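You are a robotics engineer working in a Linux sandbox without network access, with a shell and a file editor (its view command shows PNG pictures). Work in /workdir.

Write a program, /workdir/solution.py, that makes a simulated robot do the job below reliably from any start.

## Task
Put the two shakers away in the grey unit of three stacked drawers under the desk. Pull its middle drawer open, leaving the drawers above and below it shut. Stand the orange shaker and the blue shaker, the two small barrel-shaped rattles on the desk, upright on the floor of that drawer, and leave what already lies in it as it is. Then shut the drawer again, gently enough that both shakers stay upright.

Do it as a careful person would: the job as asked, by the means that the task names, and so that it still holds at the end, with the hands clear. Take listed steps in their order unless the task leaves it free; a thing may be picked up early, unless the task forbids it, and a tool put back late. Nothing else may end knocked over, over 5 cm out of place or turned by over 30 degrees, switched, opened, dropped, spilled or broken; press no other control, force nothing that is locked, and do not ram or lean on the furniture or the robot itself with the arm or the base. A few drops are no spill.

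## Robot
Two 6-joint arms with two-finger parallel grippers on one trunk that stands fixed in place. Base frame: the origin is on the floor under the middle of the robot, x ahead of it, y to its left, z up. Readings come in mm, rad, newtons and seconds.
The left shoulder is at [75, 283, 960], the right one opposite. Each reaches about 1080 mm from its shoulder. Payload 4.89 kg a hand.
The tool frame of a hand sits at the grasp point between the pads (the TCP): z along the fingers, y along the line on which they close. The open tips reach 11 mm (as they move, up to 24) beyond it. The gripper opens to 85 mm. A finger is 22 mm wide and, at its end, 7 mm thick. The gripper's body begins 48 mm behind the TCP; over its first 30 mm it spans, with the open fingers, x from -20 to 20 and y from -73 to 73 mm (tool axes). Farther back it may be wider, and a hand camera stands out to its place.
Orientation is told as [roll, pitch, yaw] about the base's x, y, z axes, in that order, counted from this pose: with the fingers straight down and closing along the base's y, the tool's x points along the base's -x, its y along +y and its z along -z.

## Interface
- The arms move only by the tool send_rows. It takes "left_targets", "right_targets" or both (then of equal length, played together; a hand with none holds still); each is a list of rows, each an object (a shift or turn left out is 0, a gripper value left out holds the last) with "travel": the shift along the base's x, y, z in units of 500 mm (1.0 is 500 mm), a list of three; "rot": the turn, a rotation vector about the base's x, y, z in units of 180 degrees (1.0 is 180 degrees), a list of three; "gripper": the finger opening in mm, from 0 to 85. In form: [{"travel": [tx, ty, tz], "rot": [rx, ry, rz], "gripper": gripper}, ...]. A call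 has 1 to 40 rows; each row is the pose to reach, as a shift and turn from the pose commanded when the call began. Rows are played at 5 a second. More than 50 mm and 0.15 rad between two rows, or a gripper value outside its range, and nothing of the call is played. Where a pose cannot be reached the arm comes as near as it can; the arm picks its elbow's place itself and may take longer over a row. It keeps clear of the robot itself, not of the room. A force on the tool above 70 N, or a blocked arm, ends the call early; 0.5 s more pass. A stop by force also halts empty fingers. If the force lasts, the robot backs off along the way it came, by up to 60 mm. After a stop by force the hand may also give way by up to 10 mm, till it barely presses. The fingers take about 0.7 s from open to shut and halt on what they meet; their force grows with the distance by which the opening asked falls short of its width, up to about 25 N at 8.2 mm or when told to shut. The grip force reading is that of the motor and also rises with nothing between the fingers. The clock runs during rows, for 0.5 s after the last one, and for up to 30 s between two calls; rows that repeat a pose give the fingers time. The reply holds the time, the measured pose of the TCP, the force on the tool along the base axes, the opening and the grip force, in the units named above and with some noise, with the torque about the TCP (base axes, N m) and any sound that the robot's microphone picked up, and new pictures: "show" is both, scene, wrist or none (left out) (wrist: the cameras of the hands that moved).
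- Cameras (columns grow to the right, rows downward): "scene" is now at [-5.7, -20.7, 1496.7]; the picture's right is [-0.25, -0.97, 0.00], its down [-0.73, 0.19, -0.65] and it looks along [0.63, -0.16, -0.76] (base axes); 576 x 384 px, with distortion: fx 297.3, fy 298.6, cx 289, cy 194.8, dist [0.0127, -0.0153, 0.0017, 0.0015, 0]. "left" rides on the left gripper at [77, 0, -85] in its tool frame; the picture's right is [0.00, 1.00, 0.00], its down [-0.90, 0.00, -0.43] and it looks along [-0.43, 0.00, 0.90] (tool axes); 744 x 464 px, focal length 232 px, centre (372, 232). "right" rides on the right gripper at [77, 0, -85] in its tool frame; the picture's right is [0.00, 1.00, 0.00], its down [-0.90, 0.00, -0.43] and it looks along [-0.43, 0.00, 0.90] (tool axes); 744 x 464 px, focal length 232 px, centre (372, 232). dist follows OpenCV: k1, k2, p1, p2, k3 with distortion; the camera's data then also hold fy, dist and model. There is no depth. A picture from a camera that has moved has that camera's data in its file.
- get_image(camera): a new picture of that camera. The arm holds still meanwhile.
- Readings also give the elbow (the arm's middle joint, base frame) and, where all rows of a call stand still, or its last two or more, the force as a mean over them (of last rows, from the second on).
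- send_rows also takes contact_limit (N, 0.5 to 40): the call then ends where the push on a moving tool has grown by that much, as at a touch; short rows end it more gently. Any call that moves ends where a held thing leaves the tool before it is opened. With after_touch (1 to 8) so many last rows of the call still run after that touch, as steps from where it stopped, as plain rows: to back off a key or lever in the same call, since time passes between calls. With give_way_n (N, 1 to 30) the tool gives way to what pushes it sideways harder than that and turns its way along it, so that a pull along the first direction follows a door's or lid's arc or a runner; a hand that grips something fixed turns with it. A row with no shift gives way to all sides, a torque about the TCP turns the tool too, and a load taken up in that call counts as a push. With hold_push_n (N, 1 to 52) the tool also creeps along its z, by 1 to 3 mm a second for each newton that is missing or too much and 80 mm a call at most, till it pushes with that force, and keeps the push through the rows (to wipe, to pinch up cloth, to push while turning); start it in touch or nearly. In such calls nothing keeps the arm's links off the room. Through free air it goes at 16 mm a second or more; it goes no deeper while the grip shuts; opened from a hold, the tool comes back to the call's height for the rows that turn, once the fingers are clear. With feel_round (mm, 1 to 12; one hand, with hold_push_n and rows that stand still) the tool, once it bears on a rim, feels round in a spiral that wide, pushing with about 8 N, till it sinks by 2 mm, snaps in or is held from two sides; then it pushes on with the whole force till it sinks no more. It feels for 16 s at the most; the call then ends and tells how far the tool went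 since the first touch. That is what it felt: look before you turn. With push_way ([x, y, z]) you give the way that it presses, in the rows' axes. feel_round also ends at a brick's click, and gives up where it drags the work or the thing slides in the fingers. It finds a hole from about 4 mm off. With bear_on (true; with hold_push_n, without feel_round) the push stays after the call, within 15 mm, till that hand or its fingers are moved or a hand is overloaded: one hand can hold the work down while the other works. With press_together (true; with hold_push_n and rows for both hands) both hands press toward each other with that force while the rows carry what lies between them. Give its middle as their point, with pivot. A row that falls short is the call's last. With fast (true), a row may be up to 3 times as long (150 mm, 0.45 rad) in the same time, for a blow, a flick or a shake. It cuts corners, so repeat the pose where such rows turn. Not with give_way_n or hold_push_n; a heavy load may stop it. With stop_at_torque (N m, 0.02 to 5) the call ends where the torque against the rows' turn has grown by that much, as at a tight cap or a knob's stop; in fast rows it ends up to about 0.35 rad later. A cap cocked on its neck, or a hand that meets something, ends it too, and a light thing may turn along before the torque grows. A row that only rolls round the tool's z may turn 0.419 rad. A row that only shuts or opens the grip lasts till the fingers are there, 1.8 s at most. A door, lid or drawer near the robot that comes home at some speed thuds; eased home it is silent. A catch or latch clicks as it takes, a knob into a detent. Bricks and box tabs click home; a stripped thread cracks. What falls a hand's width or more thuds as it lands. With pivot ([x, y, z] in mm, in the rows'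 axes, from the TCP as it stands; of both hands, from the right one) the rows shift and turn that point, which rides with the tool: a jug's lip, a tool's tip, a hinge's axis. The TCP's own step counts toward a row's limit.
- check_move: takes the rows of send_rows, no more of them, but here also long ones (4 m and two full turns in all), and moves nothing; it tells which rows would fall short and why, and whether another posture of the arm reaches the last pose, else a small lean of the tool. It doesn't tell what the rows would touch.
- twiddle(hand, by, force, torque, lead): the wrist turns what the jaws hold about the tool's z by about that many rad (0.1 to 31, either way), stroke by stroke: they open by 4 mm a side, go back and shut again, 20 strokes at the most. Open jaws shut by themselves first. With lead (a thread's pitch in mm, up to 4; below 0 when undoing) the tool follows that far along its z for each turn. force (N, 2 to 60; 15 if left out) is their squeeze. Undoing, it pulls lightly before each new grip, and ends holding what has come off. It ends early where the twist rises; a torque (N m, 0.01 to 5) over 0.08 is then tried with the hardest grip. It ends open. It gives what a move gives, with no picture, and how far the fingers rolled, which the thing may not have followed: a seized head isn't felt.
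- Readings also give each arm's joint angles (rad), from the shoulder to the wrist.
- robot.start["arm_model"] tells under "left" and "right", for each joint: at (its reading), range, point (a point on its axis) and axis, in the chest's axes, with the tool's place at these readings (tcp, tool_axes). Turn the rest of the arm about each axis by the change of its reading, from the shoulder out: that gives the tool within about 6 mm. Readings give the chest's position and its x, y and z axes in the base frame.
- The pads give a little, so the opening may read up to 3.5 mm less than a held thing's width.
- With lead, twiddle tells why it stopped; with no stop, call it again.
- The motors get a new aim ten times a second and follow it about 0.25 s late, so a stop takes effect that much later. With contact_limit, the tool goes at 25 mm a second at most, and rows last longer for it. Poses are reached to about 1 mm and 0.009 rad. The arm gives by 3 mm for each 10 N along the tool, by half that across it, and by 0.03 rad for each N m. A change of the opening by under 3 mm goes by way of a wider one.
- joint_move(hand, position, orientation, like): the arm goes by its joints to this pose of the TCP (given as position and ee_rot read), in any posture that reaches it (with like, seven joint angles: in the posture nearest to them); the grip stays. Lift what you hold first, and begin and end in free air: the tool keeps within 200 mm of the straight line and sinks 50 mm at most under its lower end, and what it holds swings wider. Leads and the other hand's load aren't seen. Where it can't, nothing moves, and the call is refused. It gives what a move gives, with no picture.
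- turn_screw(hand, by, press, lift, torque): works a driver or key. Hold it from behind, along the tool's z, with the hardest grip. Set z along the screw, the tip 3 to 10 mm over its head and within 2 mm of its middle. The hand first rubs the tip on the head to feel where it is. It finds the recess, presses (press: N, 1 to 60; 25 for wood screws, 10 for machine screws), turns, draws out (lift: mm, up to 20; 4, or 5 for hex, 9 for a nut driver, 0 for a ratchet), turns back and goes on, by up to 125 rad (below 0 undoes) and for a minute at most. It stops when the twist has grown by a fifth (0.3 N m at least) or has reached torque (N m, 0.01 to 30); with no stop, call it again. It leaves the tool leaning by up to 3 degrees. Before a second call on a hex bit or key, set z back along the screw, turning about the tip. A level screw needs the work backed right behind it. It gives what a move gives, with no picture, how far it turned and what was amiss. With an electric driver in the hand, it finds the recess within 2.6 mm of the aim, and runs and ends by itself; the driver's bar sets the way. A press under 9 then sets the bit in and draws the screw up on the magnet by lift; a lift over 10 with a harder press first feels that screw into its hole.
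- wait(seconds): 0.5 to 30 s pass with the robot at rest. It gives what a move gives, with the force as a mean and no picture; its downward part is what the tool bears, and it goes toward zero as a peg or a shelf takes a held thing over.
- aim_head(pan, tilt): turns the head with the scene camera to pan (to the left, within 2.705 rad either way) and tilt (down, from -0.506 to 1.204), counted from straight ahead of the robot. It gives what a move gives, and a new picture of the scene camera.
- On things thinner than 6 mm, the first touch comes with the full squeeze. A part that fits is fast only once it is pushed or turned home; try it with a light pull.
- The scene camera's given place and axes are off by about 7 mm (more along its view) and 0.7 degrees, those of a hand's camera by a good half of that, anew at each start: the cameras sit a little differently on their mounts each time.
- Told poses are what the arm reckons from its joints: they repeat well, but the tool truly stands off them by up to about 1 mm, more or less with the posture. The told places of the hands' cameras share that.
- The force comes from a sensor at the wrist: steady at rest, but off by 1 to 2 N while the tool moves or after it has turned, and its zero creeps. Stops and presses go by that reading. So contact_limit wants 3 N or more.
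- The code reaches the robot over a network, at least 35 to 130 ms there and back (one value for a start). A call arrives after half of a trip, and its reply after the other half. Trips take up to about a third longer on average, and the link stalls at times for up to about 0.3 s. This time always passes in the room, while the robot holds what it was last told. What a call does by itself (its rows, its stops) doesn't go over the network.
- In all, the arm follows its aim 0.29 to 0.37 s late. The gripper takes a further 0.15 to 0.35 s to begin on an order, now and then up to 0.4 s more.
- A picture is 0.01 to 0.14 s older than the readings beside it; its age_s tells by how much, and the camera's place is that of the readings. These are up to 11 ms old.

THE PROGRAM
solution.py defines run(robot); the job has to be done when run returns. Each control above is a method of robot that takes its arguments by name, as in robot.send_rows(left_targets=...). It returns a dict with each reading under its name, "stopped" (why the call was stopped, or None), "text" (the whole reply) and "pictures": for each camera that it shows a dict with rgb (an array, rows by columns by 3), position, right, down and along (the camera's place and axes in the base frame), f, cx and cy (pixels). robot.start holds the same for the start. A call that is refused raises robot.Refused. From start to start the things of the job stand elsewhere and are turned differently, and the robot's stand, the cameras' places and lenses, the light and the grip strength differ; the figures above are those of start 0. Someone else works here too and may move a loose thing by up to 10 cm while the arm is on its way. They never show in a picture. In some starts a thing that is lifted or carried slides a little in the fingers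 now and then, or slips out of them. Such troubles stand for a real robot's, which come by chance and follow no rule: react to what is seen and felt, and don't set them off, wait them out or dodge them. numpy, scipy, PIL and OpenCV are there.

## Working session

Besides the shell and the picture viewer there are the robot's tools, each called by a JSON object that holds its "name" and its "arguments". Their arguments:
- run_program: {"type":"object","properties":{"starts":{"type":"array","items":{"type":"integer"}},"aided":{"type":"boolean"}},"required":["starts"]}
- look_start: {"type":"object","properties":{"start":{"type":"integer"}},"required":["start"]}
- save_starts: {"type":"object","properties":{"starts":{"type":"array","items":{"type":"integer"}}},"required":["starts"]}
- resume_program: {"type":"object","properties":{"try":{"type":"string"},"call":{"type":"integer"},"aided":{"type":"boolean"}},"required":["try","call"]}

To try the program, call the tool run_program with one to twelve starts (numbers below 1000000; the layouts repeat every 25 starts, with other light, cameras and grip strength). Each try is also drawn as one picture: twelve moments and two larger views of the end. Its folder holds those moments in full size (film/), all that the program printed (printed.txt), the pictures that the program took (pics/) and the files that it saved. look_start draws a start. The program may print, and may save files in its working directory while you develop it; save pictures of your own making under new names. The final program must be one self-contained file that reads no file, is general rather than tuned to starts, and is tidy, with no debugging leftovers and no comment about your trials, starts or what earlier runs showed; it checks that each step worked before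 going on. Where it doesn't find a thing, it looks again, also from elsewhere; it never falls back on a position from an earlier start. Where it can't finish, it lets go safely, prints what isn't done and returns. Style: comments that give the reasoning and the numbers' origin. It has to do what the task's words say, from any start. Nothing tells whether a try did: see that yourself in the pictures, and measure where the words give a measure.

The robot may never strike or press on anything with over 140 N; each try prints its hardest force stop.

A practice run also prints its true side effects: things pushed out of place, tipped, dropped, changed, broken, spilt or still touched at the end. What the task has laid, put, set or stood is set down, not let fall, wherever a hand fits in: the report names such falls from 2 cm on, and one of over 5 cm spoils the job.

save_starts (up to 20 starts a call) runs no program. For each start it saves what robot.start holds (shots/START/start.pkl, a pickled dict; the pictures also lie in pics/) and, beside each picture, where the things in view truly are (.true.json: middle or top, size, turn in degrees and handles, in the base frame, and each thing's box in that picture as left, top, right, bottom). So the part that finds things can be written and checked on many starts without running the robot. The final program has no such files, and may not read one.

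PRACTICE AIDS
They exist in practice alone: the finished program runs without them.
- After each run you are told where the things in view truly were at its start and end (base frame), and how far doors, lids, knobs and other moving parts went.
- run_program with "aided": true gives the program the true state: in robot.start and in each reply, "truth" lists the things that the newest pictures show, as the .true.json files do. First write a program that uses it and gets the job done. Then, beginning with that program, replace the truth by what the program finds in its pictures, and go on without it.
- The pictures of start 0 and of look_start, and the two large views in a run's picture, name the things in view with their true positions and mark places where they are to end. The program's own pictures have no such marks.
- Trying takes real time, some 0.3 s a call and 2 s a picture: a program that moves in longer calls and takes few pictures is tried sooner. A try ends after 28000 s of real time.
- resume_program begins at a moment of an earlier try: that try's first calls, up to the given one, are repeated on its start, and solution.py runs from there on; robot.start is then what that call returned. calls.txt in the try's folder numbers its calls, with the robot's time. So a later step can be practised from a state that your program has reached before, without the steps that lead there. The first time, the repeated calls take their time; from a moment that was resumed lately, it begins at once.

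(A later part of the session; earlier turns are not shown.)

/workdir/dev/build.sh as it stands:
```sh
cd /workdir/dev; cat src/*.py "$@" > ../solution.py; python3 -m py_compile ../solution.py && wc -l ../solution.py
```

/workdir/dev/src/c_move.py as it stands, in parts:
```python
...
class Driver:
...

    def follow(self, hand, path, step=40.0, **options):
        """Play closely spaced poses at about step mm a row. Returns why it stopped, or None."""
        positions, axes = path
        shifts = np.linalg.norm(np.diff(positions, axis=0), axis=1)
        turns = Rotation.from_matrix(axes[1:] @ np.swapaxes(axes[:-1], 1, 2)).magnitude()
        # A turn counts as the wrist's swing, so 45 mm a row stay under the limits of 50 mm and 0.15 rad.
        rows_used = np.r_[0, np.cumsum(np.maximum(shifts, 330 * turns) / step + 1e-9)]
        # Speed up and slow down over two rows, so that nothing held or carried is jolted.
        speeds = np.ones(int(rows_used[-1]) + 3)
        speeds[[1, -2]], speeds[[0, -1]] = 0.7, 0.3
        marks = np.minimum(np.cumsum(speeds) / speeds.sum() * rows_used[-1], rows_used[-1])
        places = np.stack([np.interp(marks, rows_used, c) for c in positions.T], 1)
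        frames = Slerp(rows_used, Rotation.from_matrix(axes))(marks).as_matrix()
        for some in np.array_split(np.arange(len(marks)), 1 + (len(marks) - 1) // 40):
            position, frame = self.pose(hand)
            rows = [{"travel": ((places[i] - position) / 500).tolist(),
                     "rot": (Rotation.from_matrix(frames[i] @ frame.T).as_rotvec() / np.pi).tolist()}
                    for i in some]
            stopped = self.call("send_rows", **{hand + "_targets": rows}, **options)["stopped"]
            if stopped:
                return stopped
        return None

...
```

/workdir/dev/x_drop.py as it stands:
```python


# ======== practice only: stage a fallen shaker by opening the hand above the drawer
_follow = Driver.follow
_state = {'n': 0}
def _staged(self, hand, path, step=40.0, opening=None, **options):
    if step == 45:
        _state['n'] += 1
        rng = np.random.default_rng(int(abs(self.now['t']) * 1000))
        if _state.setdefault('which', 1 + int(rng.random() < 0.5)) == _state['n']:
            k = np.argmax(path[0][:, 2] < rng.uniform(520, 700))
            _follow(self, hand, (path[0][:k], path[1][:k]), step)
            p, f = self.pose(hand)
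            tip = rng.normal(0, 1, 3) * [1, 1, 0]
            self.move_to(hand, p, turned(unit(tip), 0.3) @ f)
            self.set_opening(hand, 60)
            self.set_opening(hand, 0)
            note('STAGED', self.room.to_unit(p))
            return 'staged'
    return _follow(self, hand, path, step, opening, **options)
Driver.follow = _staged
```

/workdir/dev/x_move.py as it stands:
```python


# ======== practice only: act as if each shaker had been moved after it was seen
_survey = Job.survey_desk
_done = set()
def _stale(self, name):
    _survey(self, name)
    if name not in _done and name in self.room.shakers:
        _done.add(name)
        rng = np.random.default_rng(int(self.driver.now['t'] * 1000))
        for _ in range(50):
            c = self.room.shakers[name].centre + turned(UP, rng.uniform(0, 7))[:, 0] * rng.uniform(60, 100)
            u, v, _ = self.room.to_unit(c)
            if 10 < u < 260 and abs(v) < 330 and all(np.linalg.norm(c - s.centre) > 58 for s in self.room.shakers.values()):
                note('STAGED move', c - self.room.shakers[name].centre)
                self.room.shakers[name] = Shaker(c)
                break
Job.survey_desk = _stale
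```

```bash
cd /workdir/dev; cat src/g_job.py
```

```text
# ---------------------------------------------------------------- the job

SHAKERS = ("orange", "blue")
# Shares of a shaker's outline that must show. The things in the drawer reach 0.2, and a
# shaker seen end-on in its shade 0.33; on the desk, a mug seen from afar reaches 0.4.
SEEN, SEEN_AFAR = 0.28, 0.45
BAR_SEEN = 0.35         # anything but the bars scores below 0.25


class Job:
    """The steps of the task, each with its checks."""

    def __init__(self, robot):
        self.driver, self.room = Driver(robot), None
        self.bar = None         # (hand, position when shut, axes) of the grip on the bar
        self.sighting = {}      # the view in which each shaker was last found
        self.placed = set()     # the shakers that were last set down, and have not fallen since
        self.unsure = set()     # those of which it is not known which end is the cap
        self.regrips = 4        # how often a shaker that has slid may still be taken afresh

    # ------------------------------------------------------------ looking

    def make_way(self, hand):
        """Only one arm works at a time."""
        self.driver.travel(other_hand(hand), rest_joints(other_hand(hand)))

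    def hand_views(self, points, eyes):
        """Views of the points from one of the eyes after another (both in the unit's frame)."""
        points, eyes = self.room.to_base(points), list(self.room.to_base(eyes))
        while choice := viewpoint(self.driver, points, eyes):
            rank, hand, q = choice
            note('eye', self.room.to_unit(eyes[rank]), hand)
            del eyes[rank]
            self.make_way(hand)
            self.driver.travel(hand, q)
            yield self.driver.look(hand)

    def head_views(self, directions):
        """The head's views in these directions (pan, tilt), with both arms drawn back."""
        for hand in HANDS:
            if self.room:
                self.driver.travel(hand, rest_joints(hand))
            else:
                # The hands start well above the desk, and this only takes them up and back.
                self.driver.follow(hand, tool_pose(hand, joint_line(self.driver.joints(hand), rest_joints(hand))))
        for pan, tilt in directions:
            yield View(self.driver.call("aim_head", pan=float(pan), tilt=float(tilt))["pictures"]["scene"])

    def locate_unit(self):
        """Find the three bars with the head, good to some 40 mm, then with a hand, to some 5."""
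        for view in chain([View(self.driver.now["pictures"]["scene"])],
                          self.head_views([(0, 0.9), (0.5, 0.9), (-0.5, 0.9), (0, 1.15), (0, 0.65)])):
            score, pose = find_unit(view, np.array([700.0, 0.0]), 600, np.radians(np.arange(-88, 89, 4)))
            note('unit', score, pose)
            if score > BAR_SEEN:
                break
        else:
            raise Failed("the head camera does not show the drawer unit")
        room = self.room = self.driver.room = Room(*pose)
        eyes = [(-330, 0, 600), (-330, 100, 640), (-330, -100, 640), (-280, 0, 540), (-280, 150, 560)]
        for view in self.hand_views(lattice([0], [-130, 130], BAR_HEIGHTS), eyes):
            score, pose = find_unit(view, room.origin, 90, room.yaw + np.radians(np.arange(-10, 11, 2)))
            note('unit', score, pose)
            if score > BAR_SEEN + 0.1:
                room.place(*pose)
                return
        raise Failed("the hand cameras do not show the unit's bars")

    def look_for(self, view, name, level, reach=None):
        """Note the shaker's pose if the view shows it at this level, within reach of its last place."""
        known = self.room.shakers.get(name)
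        if level == DESK_TOP:
            low, high = np.array([DESK_EDGE - 10, DESK_END - 10]), np.array([375.0, 520.0])
        else:
            low = self.room.floor_corner() + 12
            high = np.array([DRAWER_INSIDE[1] - self.room.pulled - 12, -low[1]])
        if reach:
            place = self.room.to_unit(known.centre)[:2]
            low, high = np.maximum(np.minimum(place, high) - reach, low), np.minimum(np.maximum(place, low) + reach, high)
        score, shaker = find_shaker(view, name, self.room, low, high, level)
        if score < (SEEN_AFAR if level == DESK_TOP and not reach else SEEN):
            return False
        # Both ends look alike, so the cap is taken to be where it was; at the start, on top.
        agreement = shaker.axis @ (known.axis if known else UP)
        shaker.axis *= -1 if agreement < 0 else 1
        if abs(agreement) < 0.7:
            self.unsure.add(name)
            self.placed.discard(name)
        self.room.shakers[name], self.sighting[name] = shaker, view
        return True

    def look_again(self, view, name):
        """Correct the shaker's pose from close by. It may have been moved by up to 100 mm meanwhile."""
        known = self.room.shakers[name]
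        score, shaker = find_again(view, name, known)
        note('again', round(score, 2))
        # Where no more is asked than whether it is still there, less of its outline will do.
        if score < (SEEN_AFAR if known.level == DESK_TOP else SEEN - 0.06):
            return self.look_for(view, name, known.level, 130)
        self.room.shakers[name] = shaker
        return True

    def in_drawer(self, name):
        return name in self.room.shakers and self.room.shakers[name].level == DRAWER_FLOOR

    def stowed(self, name):
        return name in self.placed - self.unsure and self.in_drawer(name) and self.room.shakers[name].upright

    def survey_drawer(self):
        """See where the drawer's floor is free, and the shakers that are or may be in it."""
        room = self.room
        wanted = {name for name in SHAKERS if self.in_drawer(name) or (name in self.unsure and name not in room.shakers)}
        u, v = room.floor_corner() + [140, 0]
        eyes = [(u, 0, 660), (u - 50, 0, 660), (u, 70, 660), (u, -70, 660), (u, 0, 760), (u + 60, 0, 700)]
        for view in islice(self.hand_views(lattice(np.linspace(u - 130, -30, 4), [v, 0, -v], [DRAWER_FLOOR]), eyes), 4):
            wanted = {name for name in wanted if not self.look_for(view, name, DRAWER_FLOOR)}
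            map_floor(view, room)
            roomy = len(resting_places(room, DRAWER_FLOOR, None)[0]) > 10
            note('spots', len(resting_places(room, DRAWER_FLOOR, None)[0]), wanted)
            if not wanted and (roomy or all(map(self.stowed, SHAKERS))):
                return
        for name in wanted:
            self.forget(name)

    def survey_desk(self, name):
        """Look over the desk till this shaker is seen, and note the other, which may be in the way."""
        def part(left, right):
            v = (left + right) / 2
            eyes = [(-40, v, 1130), (-120, v, 1130), (-40, v + 120, 1130), (-120, v + 150, 1130)]
            return islice(self.hand_views(lattice([0, 150, 300], np.linspace(right, left, 4), [DESK_TOP + 45]), eyes), 1)

        wanted = {other for other in SHAKERS if not self.in_drawer(other)}
        x, y, z = self.room.to_base([100, 0, DESK_TOP]) - self.driver.robot.start["pictures"]["scene"]["position"]
        for view in chain(part(350, -350), part(0, -400), part(500, 0),
                          self.head_views([(np.arctan2(y, x), np.arctan2(-z, np.hypot(x, y)))])):
            wanted = {other for other in wanted if not self.look_for(view, other, DESK_TOP)}
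            if not wanted:
                return
        if name in wanted:
            self.forget(name)

    def forget(self, name):
        """The shaker has fallen or gone: nothing is known of it till it is seen again."""
        self.room.shakers.pop(name, None)
        self.placed.discard(name)
        self.unsure.add(name)

    def inspect(self, name):
        """Look at a fallen shaker from close and from several sides: how it rests, and its label."""
        room, first, views = self.room, self.room.shakers[name], [self.sighting[name]]
        centre = room.to_unit(first.centre)
        if first.stands:
            rays = turned(UP, np.radians([0, 120, 240, 60, 180, 300])) @ [115, 0, 150]
        else:
            # The last eye is for one that has rolled under the desk.
            rays = turned(first.axis @ room.axes, np.radians([0, 45, -45])) @ (195 * UP)
            rays = np.vstack([rays, [-150, 0, 150]])
        for view in self.hand_views(centre[None], centre + rays):
            views.append(view)
            shaker = room.shakers[name] = find_resting(views, name, first)
            sense = label_sense(view, find_again(view, name, shaker)[1])
            note('label', sense)
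            if name in self.unsure and abs(sense) >= 5:
                shaker.axis *= np.sign(sense)
                self.unsure.remove(name)
            if name not in self.unsure:
                break
        # The label may face the floor. It is sought once more when the shaker stands.
        if first.stands:
            self.unsure.discard(name)

    # ------------------------------------------------------------ the drawer

    def bar_pose(self):
        hand, shut, axes = self.bar
        return hand, shut - self.room.pulled * self.room.inward, axes

    def standoff(self):
        """How far before the bar the hand waits. With the drawer out, the column leaves less room."""
        return np.interp(self.room.pulled, [0, 300], [80, 45])

    def face_bar(self):
        hand, position, axes = self.bar_pose()
        self.make_way(hand)
        self.driver.travel(hand, joints_for(hand, position - self.standoff() * axes[:, 2], axes), BAR_OPENING)

    def bar_offset(self):
        """How far the bar stands inward of its expected place, as the hand before it sees it."""
        hand, u = self.bar[0], -self.room.pulled
        eyes = [(u - 120, 0, 600), (u - 60, 80, 620), (u - 60, -80, 620)]
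        for view in chain([self.driver.look(hand)], self.hand_views(lattice([u], [-90, 90], BAR_HEIGHTS[1:2]), eyes)):
            score, offset = find_bar(view, self.room, 25)
            note('bar', score, offset)
            if score > BAR_SEEN + 0.1:
                return offset
        raise Failed("the middle drawer's bar is not where it should be")

    def take_bar(self):
        """Close the fingers on the bar, and return the hand."""
        driver, room = self.driver, self.room
        for _ in range(3):
            self.face_bar()
            offset = self.bar_offset()
            if room.pulled == 0:
                # While the drawer is shut, what is in doubt is the unit's own place.
                room.place(*room.to_base([offset, 0, 0])[:2], room.yaw)
                self.bar = (self.bar[0], self.bar[1] + offset * room.inward, self.bar[2])
            elif abs(offset) > 4:
                room.pulled -= offset
            self.face_bar()
            hand, position, axes = self.bar_pose()
            if not driver.move_to(hand, position, axes, step=15, contact_limit=8):
                driver.set_opening(hand, 0)
                if self.holds(hand, 2 * BAR_RADIUS):
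                    return hand
            self.leave_bar()
        raise Failed("the fingers do not get hold of the bar")

    def leave_bar(self):
        hand = self.bar[0]
        self.driver.set_opening(hand, BAR_OPENING)
        self.driver.move_by(hand, -self.standoff() * self.bar[2][:, 2], step=20)

    def holds(self, hand, width):
        # The pads give, so the opening reads up to 3.5 mm less than the width.
        return -5 < self.driver.opening(hand) - width < 4 and self.driver.now[hand + "_grasp_force"] > 5

    def open_drawer(self):
        driver, room = self.driver, self.room
        *self.bar, pull = bar_grip(driver)
        for _ in range(3):
            hand = self.take_bar()
            shut = self.bar[1]
            # Slowly out of the catch; after that the hand gives way to follow the runners.
            if room.pulled > 20 or not driver.move_to(hand, shut - 20 * room.inward, step=5):
                driver.move_to(hand, shut - pull * room.inward, step=20, give_way_n=5)
            position, axes = driver.pose(hand)
            room.pulled = max(0.0, (shut - position) @ room.inward)
            held = self.holds(hand, 2 * BAR_RADIUS)
            note('pulled', room.to_unit(position) - room.to_unit(shut), driver.force(hand))
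            if held and room.pulled > 200:
                # The way that the hand went tells the unit's direction better than a picture.
                room.place(*room.origin[:2], np.arctan2(*(shut - position)[1::-1]))
                self.bar = (hand, np.r_[shut[:2], position[2]], axes)
            self.leave_bar()
            if held and room.pulled > pull - 25:
                return
        raise Failed("the middle drawer does not come out far enough")

    def shut_drawer(self):
        driver, room = self.driver, self.room
        for _ in range(3):
            hand = self.take_bar()
            shut, home = self.bar[1], False
            # 80 mm a second, reached gradually, is far from tipping a shaker (3.5 m/s2); the last
            # 25 mm, where the catch takes, go at 15 mm a second and end at the first firm touch.
            if room.pulled < 30 or not driver.move_to(hand, shut - 25 * room.inward, step=16, give_way_n=5):
                home = driver.move_to(hand, shut + 12 * room.inward, step=3, contact_limit=10)
            room.pulled = max(0.0, (shut - driver.pose(hand)[0]) @ room.inward)
            note('shut', room.pulled, bool(home))
            self.leave_bar()
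            # Touch and sight must both put it where it began, as far as they can tell: 5 mm.
            if home and room.pulled < 5 and self.bar_offset() - room.pulled > -5:
                room.pulled = 0.0
                return
        raise Failed("the middle drawer does not shut")

    # ------------------------------------------------------------ the shakers

    def plan(self, name):
        shaker = self.room.shakers[name]
        if shaker.upright and shaker.level == DESK_TOP:
            return plan_transfer(self.driver, name)
        return plan_righting(self.driver, name) or (None if shaker.stands else plan_nudge(self.driver, name))

    def approach(self, name, move):
        """Bring the hand to the start of the move, looking twice on the way in. False if that is off."""
        driver, room, hand = self.driver, self.room, move.hand
        planned, start, axes = room.shakers[name], move.positions[0].copy(), move.frames[0]
        self.make_way(hand)
        driver.travel(hand, joints_for(hand, start - HOVER * axes[:, 2], axes), move.opening)
        for back in (HOVER / 2, 0):
            seen = self.look_again(driver.look(hand), name)
            shaker = room.shakers[name]
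            shift = shaker.centre - planned.centre
            note('near', back, shift, shaker.axis @ planned.axis)
            if not seen or np.linalg.norm(shift) > 12 or shaker.axis @ planned.axis < 0.98:
                break
            # Fingertips that are to press on it stop 6 mm above it.
            goal = start + shift - back * axes[:, 2] + (0 if move.opening else 6) * UP
            touched = driver.move_to(hand, goal, axes, step=15, contact_limit=6)
            missing = np.linalg.norm(driver.pose(hand)[0] - goal)
            if touched and (back or missing > 8):
                note('TOUCH', missing)
                break
        else:
            # The move begins where the hand has got to, and joins the planned one on the way.
            fading = np.linspace(1, 0, len(move.positions)) ** 4
            move.positions += np.outer(fading, driver.pose(hand)[0] - start)
            return True
        driver.move_to(hand, start - HOVER * axes[:, 2], step=20)
        return False

    def nudge(self, name, move):
        """Press lightly on the lying shaker and roll it."""
        driver, hand = self.driver, move.hand
        stroke = (move.positions[-1] - move.positions[0]) * [1, 1, 0]
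        if driver.move_by(hand, -15 * UP, step=3, contact_limit=3):
            driver.move_by(hand, stroke, step=2, hold_push_n=4, push_way=[0, 0, -1])
        driver.move_by(hand, -HOVER * move.frames[0][:, 2], step=20)

    def carry(self, name, move):
        """Grip the shaker, take it along the move and set it down at its end, or where it is safe."""
        driver, room, hand = self.driver, self.room, move.hand
        driver.set_opening(hand, 0)
        if not self.holds(hand, 2 * SHAKER_RADIUS):
            note('MISSED')
            driver.set_opening(hand, move.opening)
            driver.move_by(hand, -HOVER * move.frames[0][:, 2], step=20)
            return
        self.placed.discard(name)
        u, height = room.to_unit(move.positions)[:, 0], move.positions[:, 2]
        lifted = np.argmax(height > min(height[0] + LOW_RISE, height.max()) - 1)
        # It may slide down unseen, so the last 55 mm are left to the sense of touch.
        aside = np.linalg.norm((move.positions - move.positions[-1])[:, :2], axis=1) > 1
        turning = np.abs(move.frames - move.frames[-1]).max((1, 2)) > 0.01
        last = np.flatnonzero(np.r_[True, (aside | turning)[:-1]] | (height >= min(height[-1] + 55, height.max() - 5)))[-1]
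        legs = [(0, last, 30)]
        if height[0] > UNIT_TOP > height[-1]:
            # The grip is checked at the desk's edge, against a picture of it as it was taken.
            gate = np.flatnonzero(u > min(u[0], GATE) - 1)[-1]
            gripped = find_slide(driver.look(hand), name, driver.pose(hand)[0])
            legs = [(0, gate, 30), (gate, last, 45)]
        for first, end, step in legs:
            stopped = driver.follow(hand, move.part(first, end), step)
            if not self.holds(hand, 2 * SHAKER_RADIUS):
                note('LOST', stopped, room.to_unit(driver.pose(hand)[0]))
                self.forget(name)
                return driver.withdraw(hand, name)
            if stopped:
                here = np.argmin(np.linalg.norm(move.positions - driver.pose(hand)[0], axis=1))
                if here > lifted:
                    driver.follow(hand, move.part(here, lifted), step=20)
                return self.set_down(name, move, 0)
            if end < last and self.regrips:
                score, slide = find_slide(driver.look(hand), name, driver.pose(hand)[0])
                note('slide', gripped, score, slide)
                if abs(slide - gripped[1]) > 5 or score < 0.6 * gripped[0]:
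                    self.regrips -= 1
                    return self.set_down(name, move, 0)
        self.set_down(name, move, -1)

    def set_down(self, name, move, index):
        """Lower the shaker till it rests, which is due at the height of this pose of the move."""
        driver, hand, height = self.driver, move.hand, move.positions[index, 2]
        for _ in range(4):
            before = driver.pose(hand)[0]
            touched = driver.move_to(hand, np.r_[before[:2], height - 15], step=5, contact_limit=4)
            position, axes = driver.pose(hand)
            note('down', position[2] - height, bool(touched))
            # An early touch may be the sensor's noise: it counts if the next try gets no further.
            if not touched or position[2] < height + 4 or before[2] - position[2] < 3:
                break
        if self.holds(hand, 2 * SHAKER_RADIUS):
            shaker, turn = self.room.shakers[name], axes @ move.frames[0].T
            centre = np.r_[position[:2], height] + turn @ (shaker.centre - move.positions[0])
            self.room.shakers[name] = Shaker(centre, turn @ shaker.axis)
            # One that has slid far has more fallen than been set down, and is taken once more.
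            if touched and position[2] < height + 20:
                self.placed.add(name)
        else:
            note('LOST low')
            self.forget(name)
        driver.set_opening(hand, min(move.opening, RELEASE_OPENING))
        driver.withdraw(hand, name)

    def advance(self, name):
        """Take a shaker one step nearer to its place. False if that comes to nothing."""
        if name in self.unsure or self.in_drawer(name) or not self.room.shakers[name].stands:
            self.inspect(name)
        if self.stowed(name):
            return True
        for _ in range(3):
            move = self.plan(name)
            if not move:
                break
            if self.approach(name, move):
                (self.carry if move.opening else self.nudge)(name, move)
                return True
        return False

    def stow_shakers(self):
        """Look, move one shaker and look again, till both stand in the drawer or nothing helps."""
        steps, fruitless = Counter(), Counter()
        while True:
            self.survey_drawer()
            left = [name for name in SHAKERS if not self.stowed(name) and fruitless[name] < 3 and steps[name] < 20]
            if not left:
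                return
            # One that has fallen into the drawer comes first, while there is most room for it.
            name = min(left, key=lambda name: (fruitless[name] > 1, not self.in_drawer(name)))
            if not self.in_drawer(name):
                self.survey_desk(name)
            steps[name] += 1
            if name not in self.room.shakers or not self.advance(name):
                fruitless[name] += 1

    def let_go(self):
        """After a step has broken off: set down what is held, and leave the bar."""
        for hand in HANDS:
            if self.holds(hand, 2 * SHAKER_RADIUS):
                position = self.driver.pose(hand)[0]
                level = DESK_TOP if self.room.to_unit(position)[0] > DESK_EDGE and position[2] > DESK_TOP else DRAWER_FLOOR
                self.driver.move_to(hand, np.r_[position[:2], level + 25], step=5, contact_limit=4)
                self.driver.set_opening(hand, NARROW_OPENING)
                self.driver.move_by(hand, 70 * UP, step=15)
            elif self.bar and hand == self.bar[0] and self.holds(hand, 2 * BAR_RADIUS):
                self.leave_bar()

    def clear_hands(self):
        for hand in HANDS:
            self.driver.travel(hand, rest_joints(hand))


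def run(robot):
    job, undone = Job(robot), []

    def attempt(*steps):
        try:
            for step in steps:
                step()
        except Exception as trouble:
            undone.append(str(trouble))
            note(_tb.format_exc())
            if step != job.let_go:
                attempt(job.let_go)

    attempt(job.locate_unit, job.open_drawer, job.stow_shakers)
    undone += [f"the {name} shaker does not stand in the drawer" for name in SHAKERS
               if not (job.room and job.stowed(name))]
    if job.room and job.room.pulled:
        attempt(job.shut_drawer)
        if job.room.pulled:
            undone.append("the middle drawer is still open")
    if job.room:
        attempt(job.clear_hands)
    print("Not done: " + "; ".join(undone) if undone else "Both shakers stand in the middle drawer, and it is shut.")
```

```bash
cd /workdir/dev; cp -r src src_v4; python3 - <<'E'
s=open('x_drop.py').read()
s=s.replace("step=40.0, opening=None, **options","step=40.0, **options").replace("if step == 45:","if np.isscalar(step) and step == 45:").replace("path, step, opening, **options","path, step, **options")
open('x_drop.py','w').write(s)
E
sh build.sh x_move.py x_drop.py dbg.py; cat t_sum.py; cat brief.sh; ls /workdir /workdir/runs 2>/dev/null | tail -30
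```

```text
1705 ../solution.py
"""per run: notable events; and a sheet of the last drawer picture before shutting"""
import pickle,glob,re,sys,os,cv2,numpy as np
ims=[]
for run in sorted(glob.glob('../runs/'+sys.argv[1]+'_*')):
    ev=[]
    if os.path.exists(run+'/log.pkl'):
        log=pickle.load(open(run+'/log.pkl','rb'))
        for n,(name,kw,rep) in enumerate(log):
            for l in (rep.get('text') or '').split('\n'):
                if 'leant' in l or 'thud' in l or 'left the tool' in l or 'its limit' in l or 'short' in l or 'blocked' in l: ev.append(f'{n}:{l[:60]}')
        for l in open(run+'/trace.txt'):
            w=l.split()
            if w[0]!='#': n=w[0]; continue
            l=l.replace('np.float64','')
            num=[float(x) for x in re.findall(r'-?\d+\.?\d*(?:e-?\d+)?',l)]
            if w[1] in('LOST','TOUCH','MISSED','right','nudge','no','Traceback','STAGED'): ev.append(f'{n}:{w[1]}')
            if w[1]=='slide' and (abs(num[3]-num[1])>3 or num[2]<0.6*num[0]): ev.append(f'{n}:slide{np.round(num,1).tolist()}')
            if w[1]=='down' and (abs(num[0])>3 or 'False' in l): ev.append(f'{n}:down {num[0]:.0f} {w[-1]}')
            if w[1]=='near' and (np.hypot(num[1],num[2])>10): ev.append(f'{n}:near{np.round(num[1:3]).tolist()}')
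            if w[1]=='again' and num[0]<0.5: ev.append(f'{n}:again{num[0]}')
            if w[1]=='bar' and w[2]!='grip' and (num[0]<0.6 or abs(num[1])>9): ev.append(f'{n}:bar{np.round(num,2).tolist()}')
            if w[1]=='unit' and num[0]<0.55: ev.append(f'{n}:unit{num[0]:.2f}')
            if w[1]=='route' and num[0]<18: ev.append(f'{n}:route{num[0]}')
            if w[1]=='shut': ev.append(f'shut{num[0]:.1f}')
    print(run[8:],*ev)
    fs=sorted(glob.glob(run+'/pics/*.png'))
    import json
    pick=[f for f in fs if 'scene' not in f and 600<json.load(open(f[:-4]+'.json'))['position'][2]<790 and json.load(open(f[:-4]+'.json'))['along'][2]<-0.85]
    if pick:
        im=cv2.imread(pick[-1])[:290,142:602]; im=(255*(im/255.)**0.75).astype(np.uint8)
        cv2.putText(im,run[17:],(4,16),0,.6,(0,255,0),2); ims.append(cv2.resize(im,None,fx=.8,fy=.8,interpolation=cv2.INTER_AREA))
while len(ims)%4: ims.append(0*ims[0])
cv2.imwrite('../view/sum.png',np.vstack([np.hstack(ims[i:i+4]) for i in range(0,len(ims),4)]))
# the story of a run in few lines: brief.sh folder [from] [to]
sh /workdir/dev/tr.sh $1 ${2:-0} ${3:-9999} | awk '/^[0-9]/{n=$1; if ($0 ~ /STOP/ && $0 !~ /cl.: (4|10)/) print; next} /truth/{if ($0!=t) print n, $0; t=$0; next} /# (right|nudge|no right|LOST|TOUCH|MISSED|down|label|STAGED|shut|slide|Trace)/{print n, $0}' | sed -E 's/ +/ /g' | cut -c1-150
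026_start100
026_start101
026_start102
026_start103
026_start104
026_start105
026_start106
026_start107
026_start108
026_start109
026_start110
026_start111
027_start112
027_start113
027_start114
027_start115
027_start116
027_start117
027_start118
027_start119
027_start120
027_start121
027_start122
027_start123
028_start54
028_start56
028_start59
028_start65
028_start68
028_start72
```

{"name": "run_program", "arguments": {"starts": [54,56,59,65,68,72], "aided": true}}

```text
start 54: the program ran to its end; ended at 310 s after 106 calls; force stops 0; side effects: none; picture: runs/029_start54/film.png
truly, at the start (base frame, mm): middle drawer unit drawer middle [888.0, 40.0, 349.0], slid to 0.0 (shut 0.0, open 405.0); shaker middle [800.0, 281.0, 795.0], turned 25.0 degrees; shaker middle [870.0, -196.0, 795.0], turned -12.0 degrees; guitar pick middle [969.0, -219.0, 751.0], turned -90.0 degrees; tin lid middle [1000.0, -140.0, 778.0], turned -90.0 degrees; pick tin middle [1000.0, -140.0, 765.0], turned -90.0 degrees; guitar pick middle [1013.0, -265.0, 751.0], turned -40.0 degrees; pen middle [959.0, 404.0, 754.0], turned -93.0 degrees; battery middle [1000.0, 0.0, 757.0], turned -104.0 degrees; marker middle [958.0, 198.0, 757.0], turned -86.0 degrees
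truly, at the end (base frame, mm): middle drawer unit drawer middle [558.0, 40.0, 349.0], slid to 330.3 (shut 0.0, open 405.0); shaker middle [497.0, -13.0, 357.0], turned -124.0 degrees; middle drawer unit drawer inside top [620.0, 40.0, 312.0], turned -90.0 degrees; shaker middle [624.0, -83.0, 357.0], turned 129.0 degrees
truly, parts that move: middle drawer unit drawer slides from 0 (shut) to 405 (open) mm: 0 at the start, 0 to 330.5 on the way, 330.3 at the end; top drawer unit drawer slides from 0 (shut) to 405 (open) mm: 0 at the start, 0 to 0 on the way, 0 at the end; bottom drawer unit drawer slides from 0 (shut) to 405 (open) mm: 0 at the start, 0 to 0 on the way, 0 at the end; copy button slides from 0 (shut) to 2 (open) mm: -0 at the start, -0 to -0 on the way, -0 at the end; dock switch turns from -12 (shut) to 12 (open) degrees: -12 at the start, -12 to -12 on the way, -12 at the end; charger switch turns from -12 (shut) to 12 (open) degrees: -12 at the start, -12 to -12 on the way, -12 at the end; second spring contact slides from 0 (shut) to 4 (open) mm: -0 at the start, -0 to -0 on the way, -0 at the end; first spring contact slides from 0 (shut) to 4 (open) mm: -0 at the start, -0 to -0 on the way, -0 at the end
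Not done: the left arm does not get where it is sent; the middle drawer is still open

start 56: the program ran to its end; ended at 308 s after 128 calls; force stops 0; side effects: shaker blue tipped; shaker blue was dropped, not set down; shaker was let fall 26 cm into its place; picture: runs/029_start56/film.png
truly, at the start (base frame, mm): middle drawer unit drawer middle [883.0, 232.0, 349.0], slid to 0.0 (shut 0.0, open 405.0); shaker middle [781.0, 265.0, 795.0], turned -170.0 degrees; shaker middle [948.0, 94.0, 795.0], turned 176.0 degrees; drive middle [798.0, 501.0, 808.0], turned -45.0 degrees; marker middle [820.0, 393.0, 757.0], turned -41.0 degrees; pen middle [675.0, 539.0, 754.0], turned -48.0 degrees; drive middle [827.0, 530.0, 808.0], turned -45.0 degrees; copy button middle [716.0, 592.0, 805.0], slid to -0.0 (shut 0.0, open 2.0); charger switch middle [899.0, 384.0, 780.0], turned to -12.0 degrees (shut -12.0, open 12.0); drive rack middle [827.0, 530.0, 765.0], turned -45.0 degrees; drive middle [857.0, 560.0, 808.0], turned -45.0 degrees; dock switch middle [661.0, 647.0, 806.0], turned to -12.0 degrees (shut -12.0, open 12.0); drive dock middle [709.0, 638.0, 777.0], turned -45.0 degrees; battery charger middle [942.0, 391.0, 765.0], turned -45.0 degrees; battery middle [974.0, 313.0, 757.0], turned -37.0 degrees; battery middle [990.0, 283.0, 757.0], turned -59.0 degrees
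truly, at the end (base frame, mm): middle drawer unit drawer middle [883.0, 232.0, 349.0], slid to 0.0 (shut 0.0, open 405.0); shaker middle [905.0, 324.0, 357.0], turned -155.0 degrees; shaker middle [996.0, 382.0, 341.0], turned -44.0 degrees; dock switch middle [661.0, 647.0, 806.0], turned to -12.0 degrees (shut -12.0, open 12.0); microphone switch middle [478.0, 810.0, 866.0], turned to -12.0 degrees (shut -12.0, open 12.0); pen middle [675.0, 539.0, 754.0], turned -48.0 degrees; microphone middle [484.0, 838.0, 862.0], turned -45.0 degrees; drive dock middle [709.0, 638.0, 777.0], turned -45.0 degrees
truly, parts that move: middle drawer unit drawer slides from 0 (shut) to 405 (open) mm: 0 at the start, 0 to 384.7 on the way, 0 at the end; copy button slides from 0 (shut) to 2 (open) mm: -0 at the start, -0 to -0 on the way, -0 at the end; charger switch turns from -12 (shut) to 12 (open) degrees: -12 at the start, -12 to -12 on the way, -12 at the end; dock switch turns from -12 (shut) to 12 (open) degrees: -12 at the start, -12 to -12 on the way, -12 at the end; top drawer unit drawer slides from 0 (shut) to 405 (open) mm: 0 at the start, 0 to 0 on the way, 0 at the end; bottom drawer unit drawer slides from 0 (shut) to 405 (open) mm: 0 at the start, 0 to 0 on the way, 0 at the end; second spring contact slides from 0 (shut) to 4 (open) mm: -0 at the start, -0 to -0 on the way, -0 at the end; microphone switch turns from -12 (shut) to 12 (open) degrees: -12 at the start, -12 to -12 on the way, -12 at the end
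Not done: the blue shaker does not stand in the drawer

start 59: the program ran to its end; ended at 659 s after 226 calls; force stops 0; side effects: shaker orange tipped; picture: runs/029_start59/film.png
truly, at the start (base frame, mm): middle drawer unit drawer middle [918.0, 268.0, 349.0], slid to 0.0 (shut 0.0, open 405.0); shaker middle [619.0, 405.0, 795.0], turned -135.0 degrees; shaker middle [1021.0, 72.0, 795.0], turned 83.0 degrees; pen middle [710.0, 575.0, 754.0], turned -48.0 degrees; marker middle [855.0, 429.0, 757.0], turned -41.0 degrees; drive middle [833.0, 536.0, 808.0], turned -45.0 degrees; copy button middle [752.0, 627.0, 805.0], slid to -0.0 (shut 0.0, open 2.0)
truly, at the end (base frame, mm): middle drawer unit drawer middle [918.0, 268.0, 349.0], slid to 0.0 (shut 0.0, open 405.0); microphone switch middle [513.0, 846.0, 866.0], turned to -12.0 degrees (shut -12.0, open 12.0); pen middle [710.0, 575.0, 754.0], turned -48.0 degrees
truly, parts that move: middle drawer unit drawer slides from 0 (shut) to 405 (open) mm: 0 at the start, 0 to 359.9 on the way, 0 at the end; copy button slides from 0 (shut) to 2 (open) mm: -0 at the start, -0 to -0 on the way, -0 at the end; top drawer unit drawer slides from 0 (shut) to 405 (open) mm: 0 at the start, 0 to 0 on the way, 0 at the end; bottom drawer unit drawer slides from 0 (shut) to 405 (open) mm: 0 at the start, 0 to 0 on the way, 0 at the end; dock switch turns from -12 (shut) to 12 (open) degrees: -12 at the start, -12 to -12 on the way, -12 at the end; charger switch turns from -12 (shut) to 12 (open) degrees: -12 at the start, -12 to -12 on the way, -12 at the end; first spring contact slides from 0 (shut) to 4 (open) mm: -0 at the start, -0 to -0 on the way, -0 at the end; microphone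 switch turns from -12 (shut) to 12 (open) degrees: -12 at the start, -12 to -12 on the way, -12 at the end
Not done: the orange shaker does not stand in the drawer

start 65: the program ran to its end; ended at 315 s after 123 calls; force stops 0; side effects: none; picture: runs/029_start65/film.png
truly, at the start (base frame, mm): middle drawer unit drawer middle [883.0, 232.0, 349.0], slid to 0.0 (shut 0.0, open 405.0); shaker middle [782.0, 48.0, 795.0], turned -169.0 degrees; shaker middle [868.0, 130.0, 795.0], turned 168.0 degrees; marker middle [820.0, 393.0, 757.0], turned -41.0 degrees; drive middle [798.0, 501.0, 808.0], turned -45.0 degrees; charger switch middle [899.0, 384.0, 780.0], turned to -12.0 degrees (shut -12.0, open 12.0); drive middle [827.0, 530.0, 808.0], turned -45.0 degrees; pen middle [675.0, 539.0, 754.0], turned -48.0 degrees; battery charger middle [942.0, 391.0, 765.0], turned -45.0 degrees; copy button middle [716.0, 592.0, 805.0], slid to -0.0 (shut 0.0, open 2.0); drive rack middle [827.0, 530.0, 765.0], turned -45.0 degrees; battery middle [974.0, 313.0, 757.0], turned -37.0 degrees; drive middle [857.0, 560.0, 808.0], turned -45.0 degrees; battery middle [990.0, 283.0, 757.0], turned -59.0 degrees; dock switch middle [661.0, 647.0, 806.0], turned to -12.0 degrees (shut -12.0, open 12.0); drive dock middle [709.0, 638.0, 777.0], turned -45.0 degrees
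truly, at the end (base frame, mm): middle drawer unit drawer middle [883.0, 232.0, 349.0], slid to 0.0 (shut 0.0, open 405.0); shaker middle [909.0, 104.0, 357.0], turned 127.0 degrees; dock switch middle [661.0, 647.0, 806.0], turned to -12.0 degrees (shut -12.0, open 12.0); pen middle [675.0, 539.0, 754.0], turned -48.0 degrees; microphone middle [484.0, 838.0, 862.0], turned -45.0 degrees; drive dock middle [709.0, 638.0, 777.0], turned -45.0 degrees
truly, parts that move: middle drawer unit drawer slides from 0 (shut) to 405 (open) mm: 0 at the start, 0 to 384.6 on the way, 0 at the end; charger switch turns from -12 (shut) to 12 (open) degrees: -12 at the start, -12 to -12 on the way, -12 at the end; copy button slides from 0 (shut) to 2 (open) mm: -0 at the start, -0 to -0 on the way, -0 at the end; dock switch turns from -12 (shut) to 12 (open) degrees: -12 at the start, -12 to -12 on the way, -12 at the end; top drawer unit drawer slides from 0 (shut) to 405 (open) mm: 0 at the start, 0 to 0 on the way, 0 at the end; bottom drawer unit drawer slides from 0 (shut) to 405 (open) mm: 0 at the start, 0 to 0 on the way, 0 at the end; microphone switch turns from -12 (shut) to 12 (open) degrees: -12 at the start, -12 to -12 on the way, -12 at the end; second spring contact slides from 0 (shut) to 4 (open) mm: -0 at the start, -0 to -0 on the way, -0 at the end
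Both shakers stand in the middle drawer, and it is shut.

start 68: the program ran to its end; ended at 365 s after 125 calls; force stops 0; side effects: shaker orange was dropped, not set down; shaker was let fall 19 cm into its place; picture: runs/029_start68/film.png
truly, at the start (base frame, mm): middle drawer unit drawer middle [883.0, 303.0, 349.0], slid to 0.0 (shut 0.0, open 405.0); shaker middle [904.0, 242.0, 795.0], turned 86.0 degrees; shaker middle [915.0, 52.0, 795.0], turned -139.0 degrees; pen middle [675.0, 610.0, 754.0], turned -48.0 degrees; marker middle [820.0, 464.0, 757.0], turned -41.0 degrees; drive middle [798.0, 571.0, 808.0], turned -45.0 degrees; copy button middle [716.0, 663.0, 805.0], slid to -0.0 (shut 0.0, open 2.0); dock switch middle [661.0, 717.0, 806.0], turned to -12.0 degrees (shut -12.0, open 12.0)
truly, at the end (base frame, mm): middle drawer unit drawer middle [883.0, 303.0, 349.0], slid to 0.0 (shut 0.0, open 405.0); pen middle [675.0, 610.0, 754.0], turned -48.0 degrees
truly, parts that move: middle drawer unit drawer slides from 0 (shut) to 405 (open) mm: 0 at the start, 0 to 331.1 on the way, 0 at the end; copy button slides from 0 (shut) to 2 (open) mm: -0 at the start, -0 to -0 on the way, -0 at the end; dock switch turns from -12 (shut) to 12 (open) degrees: -12 at the start, -12 to -12 on the way, -12 at the end; top drawer unit drawer slides from 0 (shut) to 405 (open) mm: 0 at the start, 0 to 0 on the way, 0 at the end; bottom drawer unit drawer slides from 0 (shut) to 405 (open) mm: 0 at the start, 0 to 0 on the way, 0 at the end; charger switch turns from -12 (shut) to 12 (open) degrees: -12 at the start, -12 to -12 on the way, -12 at the end; second spring contact slides from 0 (shut) to 4 (open) mm: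 -0 at the start, -0 to -0 on the way, -0 at the end; first spring contact slides from 0 (shut) to 4 (open) mm: -0 at the start, -0 to -0 on the way, -0 at the end
Both shakers stand in the middle drawer, and it is shut.

start 72: the program ran to its end; ended at 522 s after 179 calls; force stops 0; side effects: none; picture: runs/029_start72/film.png
truly, at the start (base frame, mm): middle drawer unit drawer middle [847.0, 268.0, 349.0], slid to 0.0 (shut 0.0, open 405.0); shaker middle [792.0, 229.0, 795.0], turned -152.0 degrees; shaker middle [958.0, -40.0, 795.0], turned -24.0 degrees; marker middle [784.0, 429.0, 757.0], turned -41.0 degrees; drive middle [762.0, 536.0, 808.0], turned -45.0 degrees; charger switch middle [864.0, 420.0, 780.0], turned to -12.0 degrees (shut -12.0, open 12.0); pen middle [640.0, 575.0, 754.0], turned -48.0 degrees; drive middle [792.0, 566.0, 808.0], turned -45.0 degrees; copy button middle [681.0, 627.0, 805.0], slid to -0.0 (shut 0.0, open 2.0); second spring contact middle [915.0, 406.0, 776.0], slid to -0.0 (shut 0.0, open 4.0); battery charger middle [907.0, 426.0, 765.0], turned -45.0 degrees; drive rack middle [792.0, 566.0, 765.0], turned -45.0 degrees; battery middle [938.0, 348.0, 757.0], turned -37.0 degrees; drive middle [822.0, 595.0, 808.0], turned -45.0 degrees; battery middle [955.0, 318.0, 757.0], turned -59.0 degrees; dock switch middle [625.0, 682.0, 806.0], turned to -12.0 degrees (shut -12.0, open 12.0)
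truly, at the end (base frame, mm): middle drawer unit drawer middle [847.0, 268.0, 349.0], slid to 0.0 (shut 0.0, open 405.0); shaker middle [857.0, 365.0, 357.0], turned -134.0 degrees; shaker middle [834.0, 175.0, 357.0], turned -164.0 degrees; dock switch middle [625.0, 682.0, 806.0], turned to -12.0 degrees (shut -12.0, open 12.0); pen middle [640.0, 575.0, 754.0], turned -48.0 degrees; drive middle [762.0, 536.0, 808.0], turned -45.0 degrees; drive dock middle [674.0, 674.0, 777.0], turned -45.0 degrees
truly, parts that move: middle drawer unit drawer slides from 0 (shut) to 405 (open) mm: 0 at the start, 0 to 384.2 on the way, 0 at the end; charger switch turns from -12 (shut) to 12 (open) degrees: -12 at the start, -12 to -12 on the way, -12 at the end; copy button slides from 0 (shut) to 2 (open) mm: -0 at the start, -0 to -0 on the way, -0 at the end; second spring contact slides from 0 (shut) to 4 (open) mm: -0 at the start, -0 to -0 on the way, -0 at the end; dock switch turns from -12 (shut) to 12 (open) degrees: -12 at the start, -12 to -12 on the way, -12 at the end; top drawer unit drawer slides from 0 (shut) to 405 (open) mm: 0 at the start, 0 to 0 on the way, 0 at the end; bottom drawer unit drawer slides from 0 (shut) to 405 (open) mm: 0 at the start, 0 to 0 on the way, 0 at the end; first spring contact slides from 0 (shut) to 4 (open) mm: -0 at the start, -0 to -0 on the way, -0 at the end
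Both shakers stand in the middle drawer, and it is shut.
```

```bash
cd /workdir/dev; cat tr.sh; sh brief.sh ../runs/029_start54; tail -40 ../runs/029_start54/trace.txt | cut -c1-260
```

```text
# compact view of a trace: tr.sh folder from to
awk -v a=$2 -v b=$3 '/^[0-9]/{n=$1} n>=a && n<=b' /workdir/runs/$1/trace.txt | sed -E 's/([0-9]\.[0-9]{2})[0-9]+/\1/g; s/; the commanded pose.*//; s/stopped in row ([0-9]+) \((left|right) hand\)/r\1/; s/the force on the tool changed by as much as was asked/touch/; s/send_rows //; s/ \{\}//g; s/\.0([],)])/\1/g; s/np.float64//g; s/get_image .*: /pic /; s/contact_limit/cl/' | cut -c1-170
3 truth [([126, 241, 795], 0), ([196, -236, 795], 0)]
18 # STAGED move [-53.16 62.45 0. ]
28 truth [([126, 242, 795], 0), ([196, -236, 795], 0)]
30 truth [([33, -13, 815], 0), ([196, -236, 795], 0)]
30 # slide ((0.71), (-0.89)) 0.74 -1.5
32 # down -0.30 True
37 truth [([-177, -53, 357], 0), ([196, -236, 795], 0)]
39 # STAGED move [ 49.18 -47.96 0. ]
52 truth [([-177, -53, 357], 0), ([35, -77, 815], 0)]
52 # slide ((0.53), (0.70)) 0.64 1.10
56 # STAGED [-92.12 -38.35 557.4 ]
56 # LOST staged [-92.22 -38.35 557.4 ]
60 truth [([-177, -53, 357], 0), ([-210, 81, 333], 90)]
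68 # label -6.0
68 # right blue right cost 5.69 side 2 grip [15. -1. 22. 15.] to [-36.26 18. 333. ] [-0.87 0.5 0. ] top 392.0
74 right 6 {'cl': 6} t 196.8 [476, 99.5, 353.9] F [-0.7, -0.2, 0.8] w 56.0 g 0.0 STOP r6: touch
77 # down 7.19 True
78 # down 7.19 True
83 truth [([-177, -53, 357], 0), ([-34, 15, 332], 90)]
85 # label 7.0
85 # right blue right cost 1.07 side 0 grip [30. -1. 22. 7.] to [ -50.26 -122. 357. ] [0. 0. 1.] top 422.0
94 # down 3.69 True
99 truth [([-177, -53, 357], 0), ([-50, -123, 357], 0)]
104 # Traceback (most recent call last):
   # down 3.6999999999999886 True
95 send_rows right 1 {} t 261.3 [620.1, -76.4, 382.7] F [0.0, 0.0, 0.0] w 56.0 g 0.0  {}
96 send_rows right 5 {} t 263.1 [619.5, -76.0, 452.8] F [0.0, -0.4, -0.1] w 56.3 g 0.0  {}
   # eye [-120.26    0.    660.  ] right
   # route 40 [18.22 55.23] 2 1
97 send_rows right 15 {} t 267.0 [486.5, 56.3, 568.1] F [-0.4, -0.6, 2.8] w 56.3 g 0.0  {}
98 send_rows right 1 {} t 268.6 [486.5, 56.3, 568.1] F [0.0, -0.6, 3.3] w 85.1 g 0.2  {}
99 get_image {'camera': 'right'}
      truth [([-177.0, -53.0, 357.0], 0), ([-50.0, -123.0, 357.0], 0)]
   # fit orange (0.38, [-174.0, -51.0, 357.0]) (0.09, [-170.0, -76.0, 333.0])
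   # fit blue (0.64, [-48.0, -121.0, 357.0]) (0.18, [-11.0, -168.0, 333.0])
   # spots 18 set()
   # route 40 [54.05 95.13] 4 18
100 send_rows right 30 {} t 276.6 [429.5, -469.8, 1080.1] F [0.8, -1.4, 3.5] w 85.1 g 0.0  {}
101 send_rows left 1 {} t 278.6 [430.7, 469.7, 1079.8] F [-1.8, 3.0, 2.8] w 34.4 g 0.0  {}
   # route 10 [95.88 21.4 ] 4 58
102 send_rows left 21 {} t 301.2 [322.3, 315.2, 485.9] F [0.7, 1.6, 1.6] w 34.4 g 0.1  {}
103 send_rows left 21 {} t 302.2 [326.6, 304.1, 484.7] F [0.9, 2.1, 1.7] w 34.4 g 0.0  {}
   # route 40 [20.63 21.4 ] 3 2
104 send_rows left 12 {} t 303.4 [326.5, 304.3, 484.6] F [0.9, 2.0, 1.5] w 34.4 g 0.0  {}
   # Traceback (most recent call last):
  File "solution.py", line 1612, in attempt
    step()
    ~~~~^^
  File "solution.py", line 1434, in shut_drawer
    hand = self.take_bar()
  File "solution.py", line 1383, in take_bar
    self.face_bar()
    ~~~~~~~~~~~~~^^
  File "solution.py", line 1366, in face_bar
    self.driver.travel(hand, joints_for(hand, position - self.standoff() * axes[:, 2], axes), BAR_OPENING)
    ~~~~~~~~~~~~~~~~~~^^^^^^^^^^^^^^^^^^^^^^^^^^^^^^^^^^^^^^^^^^^^^^^^^^^^^^^^^^^^^^^^^^^^^^^^^^^^^^^^^^^^
  File "solution.py", line 484, in travel
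    raise Failed(f"the {hand} arm does not get where it is sent")
<run_path>.Failed: the left arm does not get where it is sent

   # route 40 [20.76 95.13] 2 1
105 send_rows left 21 {} t 308.5 [429.1, 469.5, 1079.8] F [-2.0, 3.2, 2.3] w 34.4 g 0.1  {}
106 send_rows left 1 {} t 310.3 [429.4, 469.4, 1079.6] F [-2.1, 3.6, 3.1] w 84.8 g 0.1  {}
   # cpu 61.035637949
```

```bash
cd /workdir/dev; python3 t_sum.py 029
```

```text
Traceback (most recent call last):
  File "/workdir/dev/t_sum.py", line 13, in <module>
    if w[0]!='#': n=w[0]; continue
       ~^^^
IndexError: list index out of range
```

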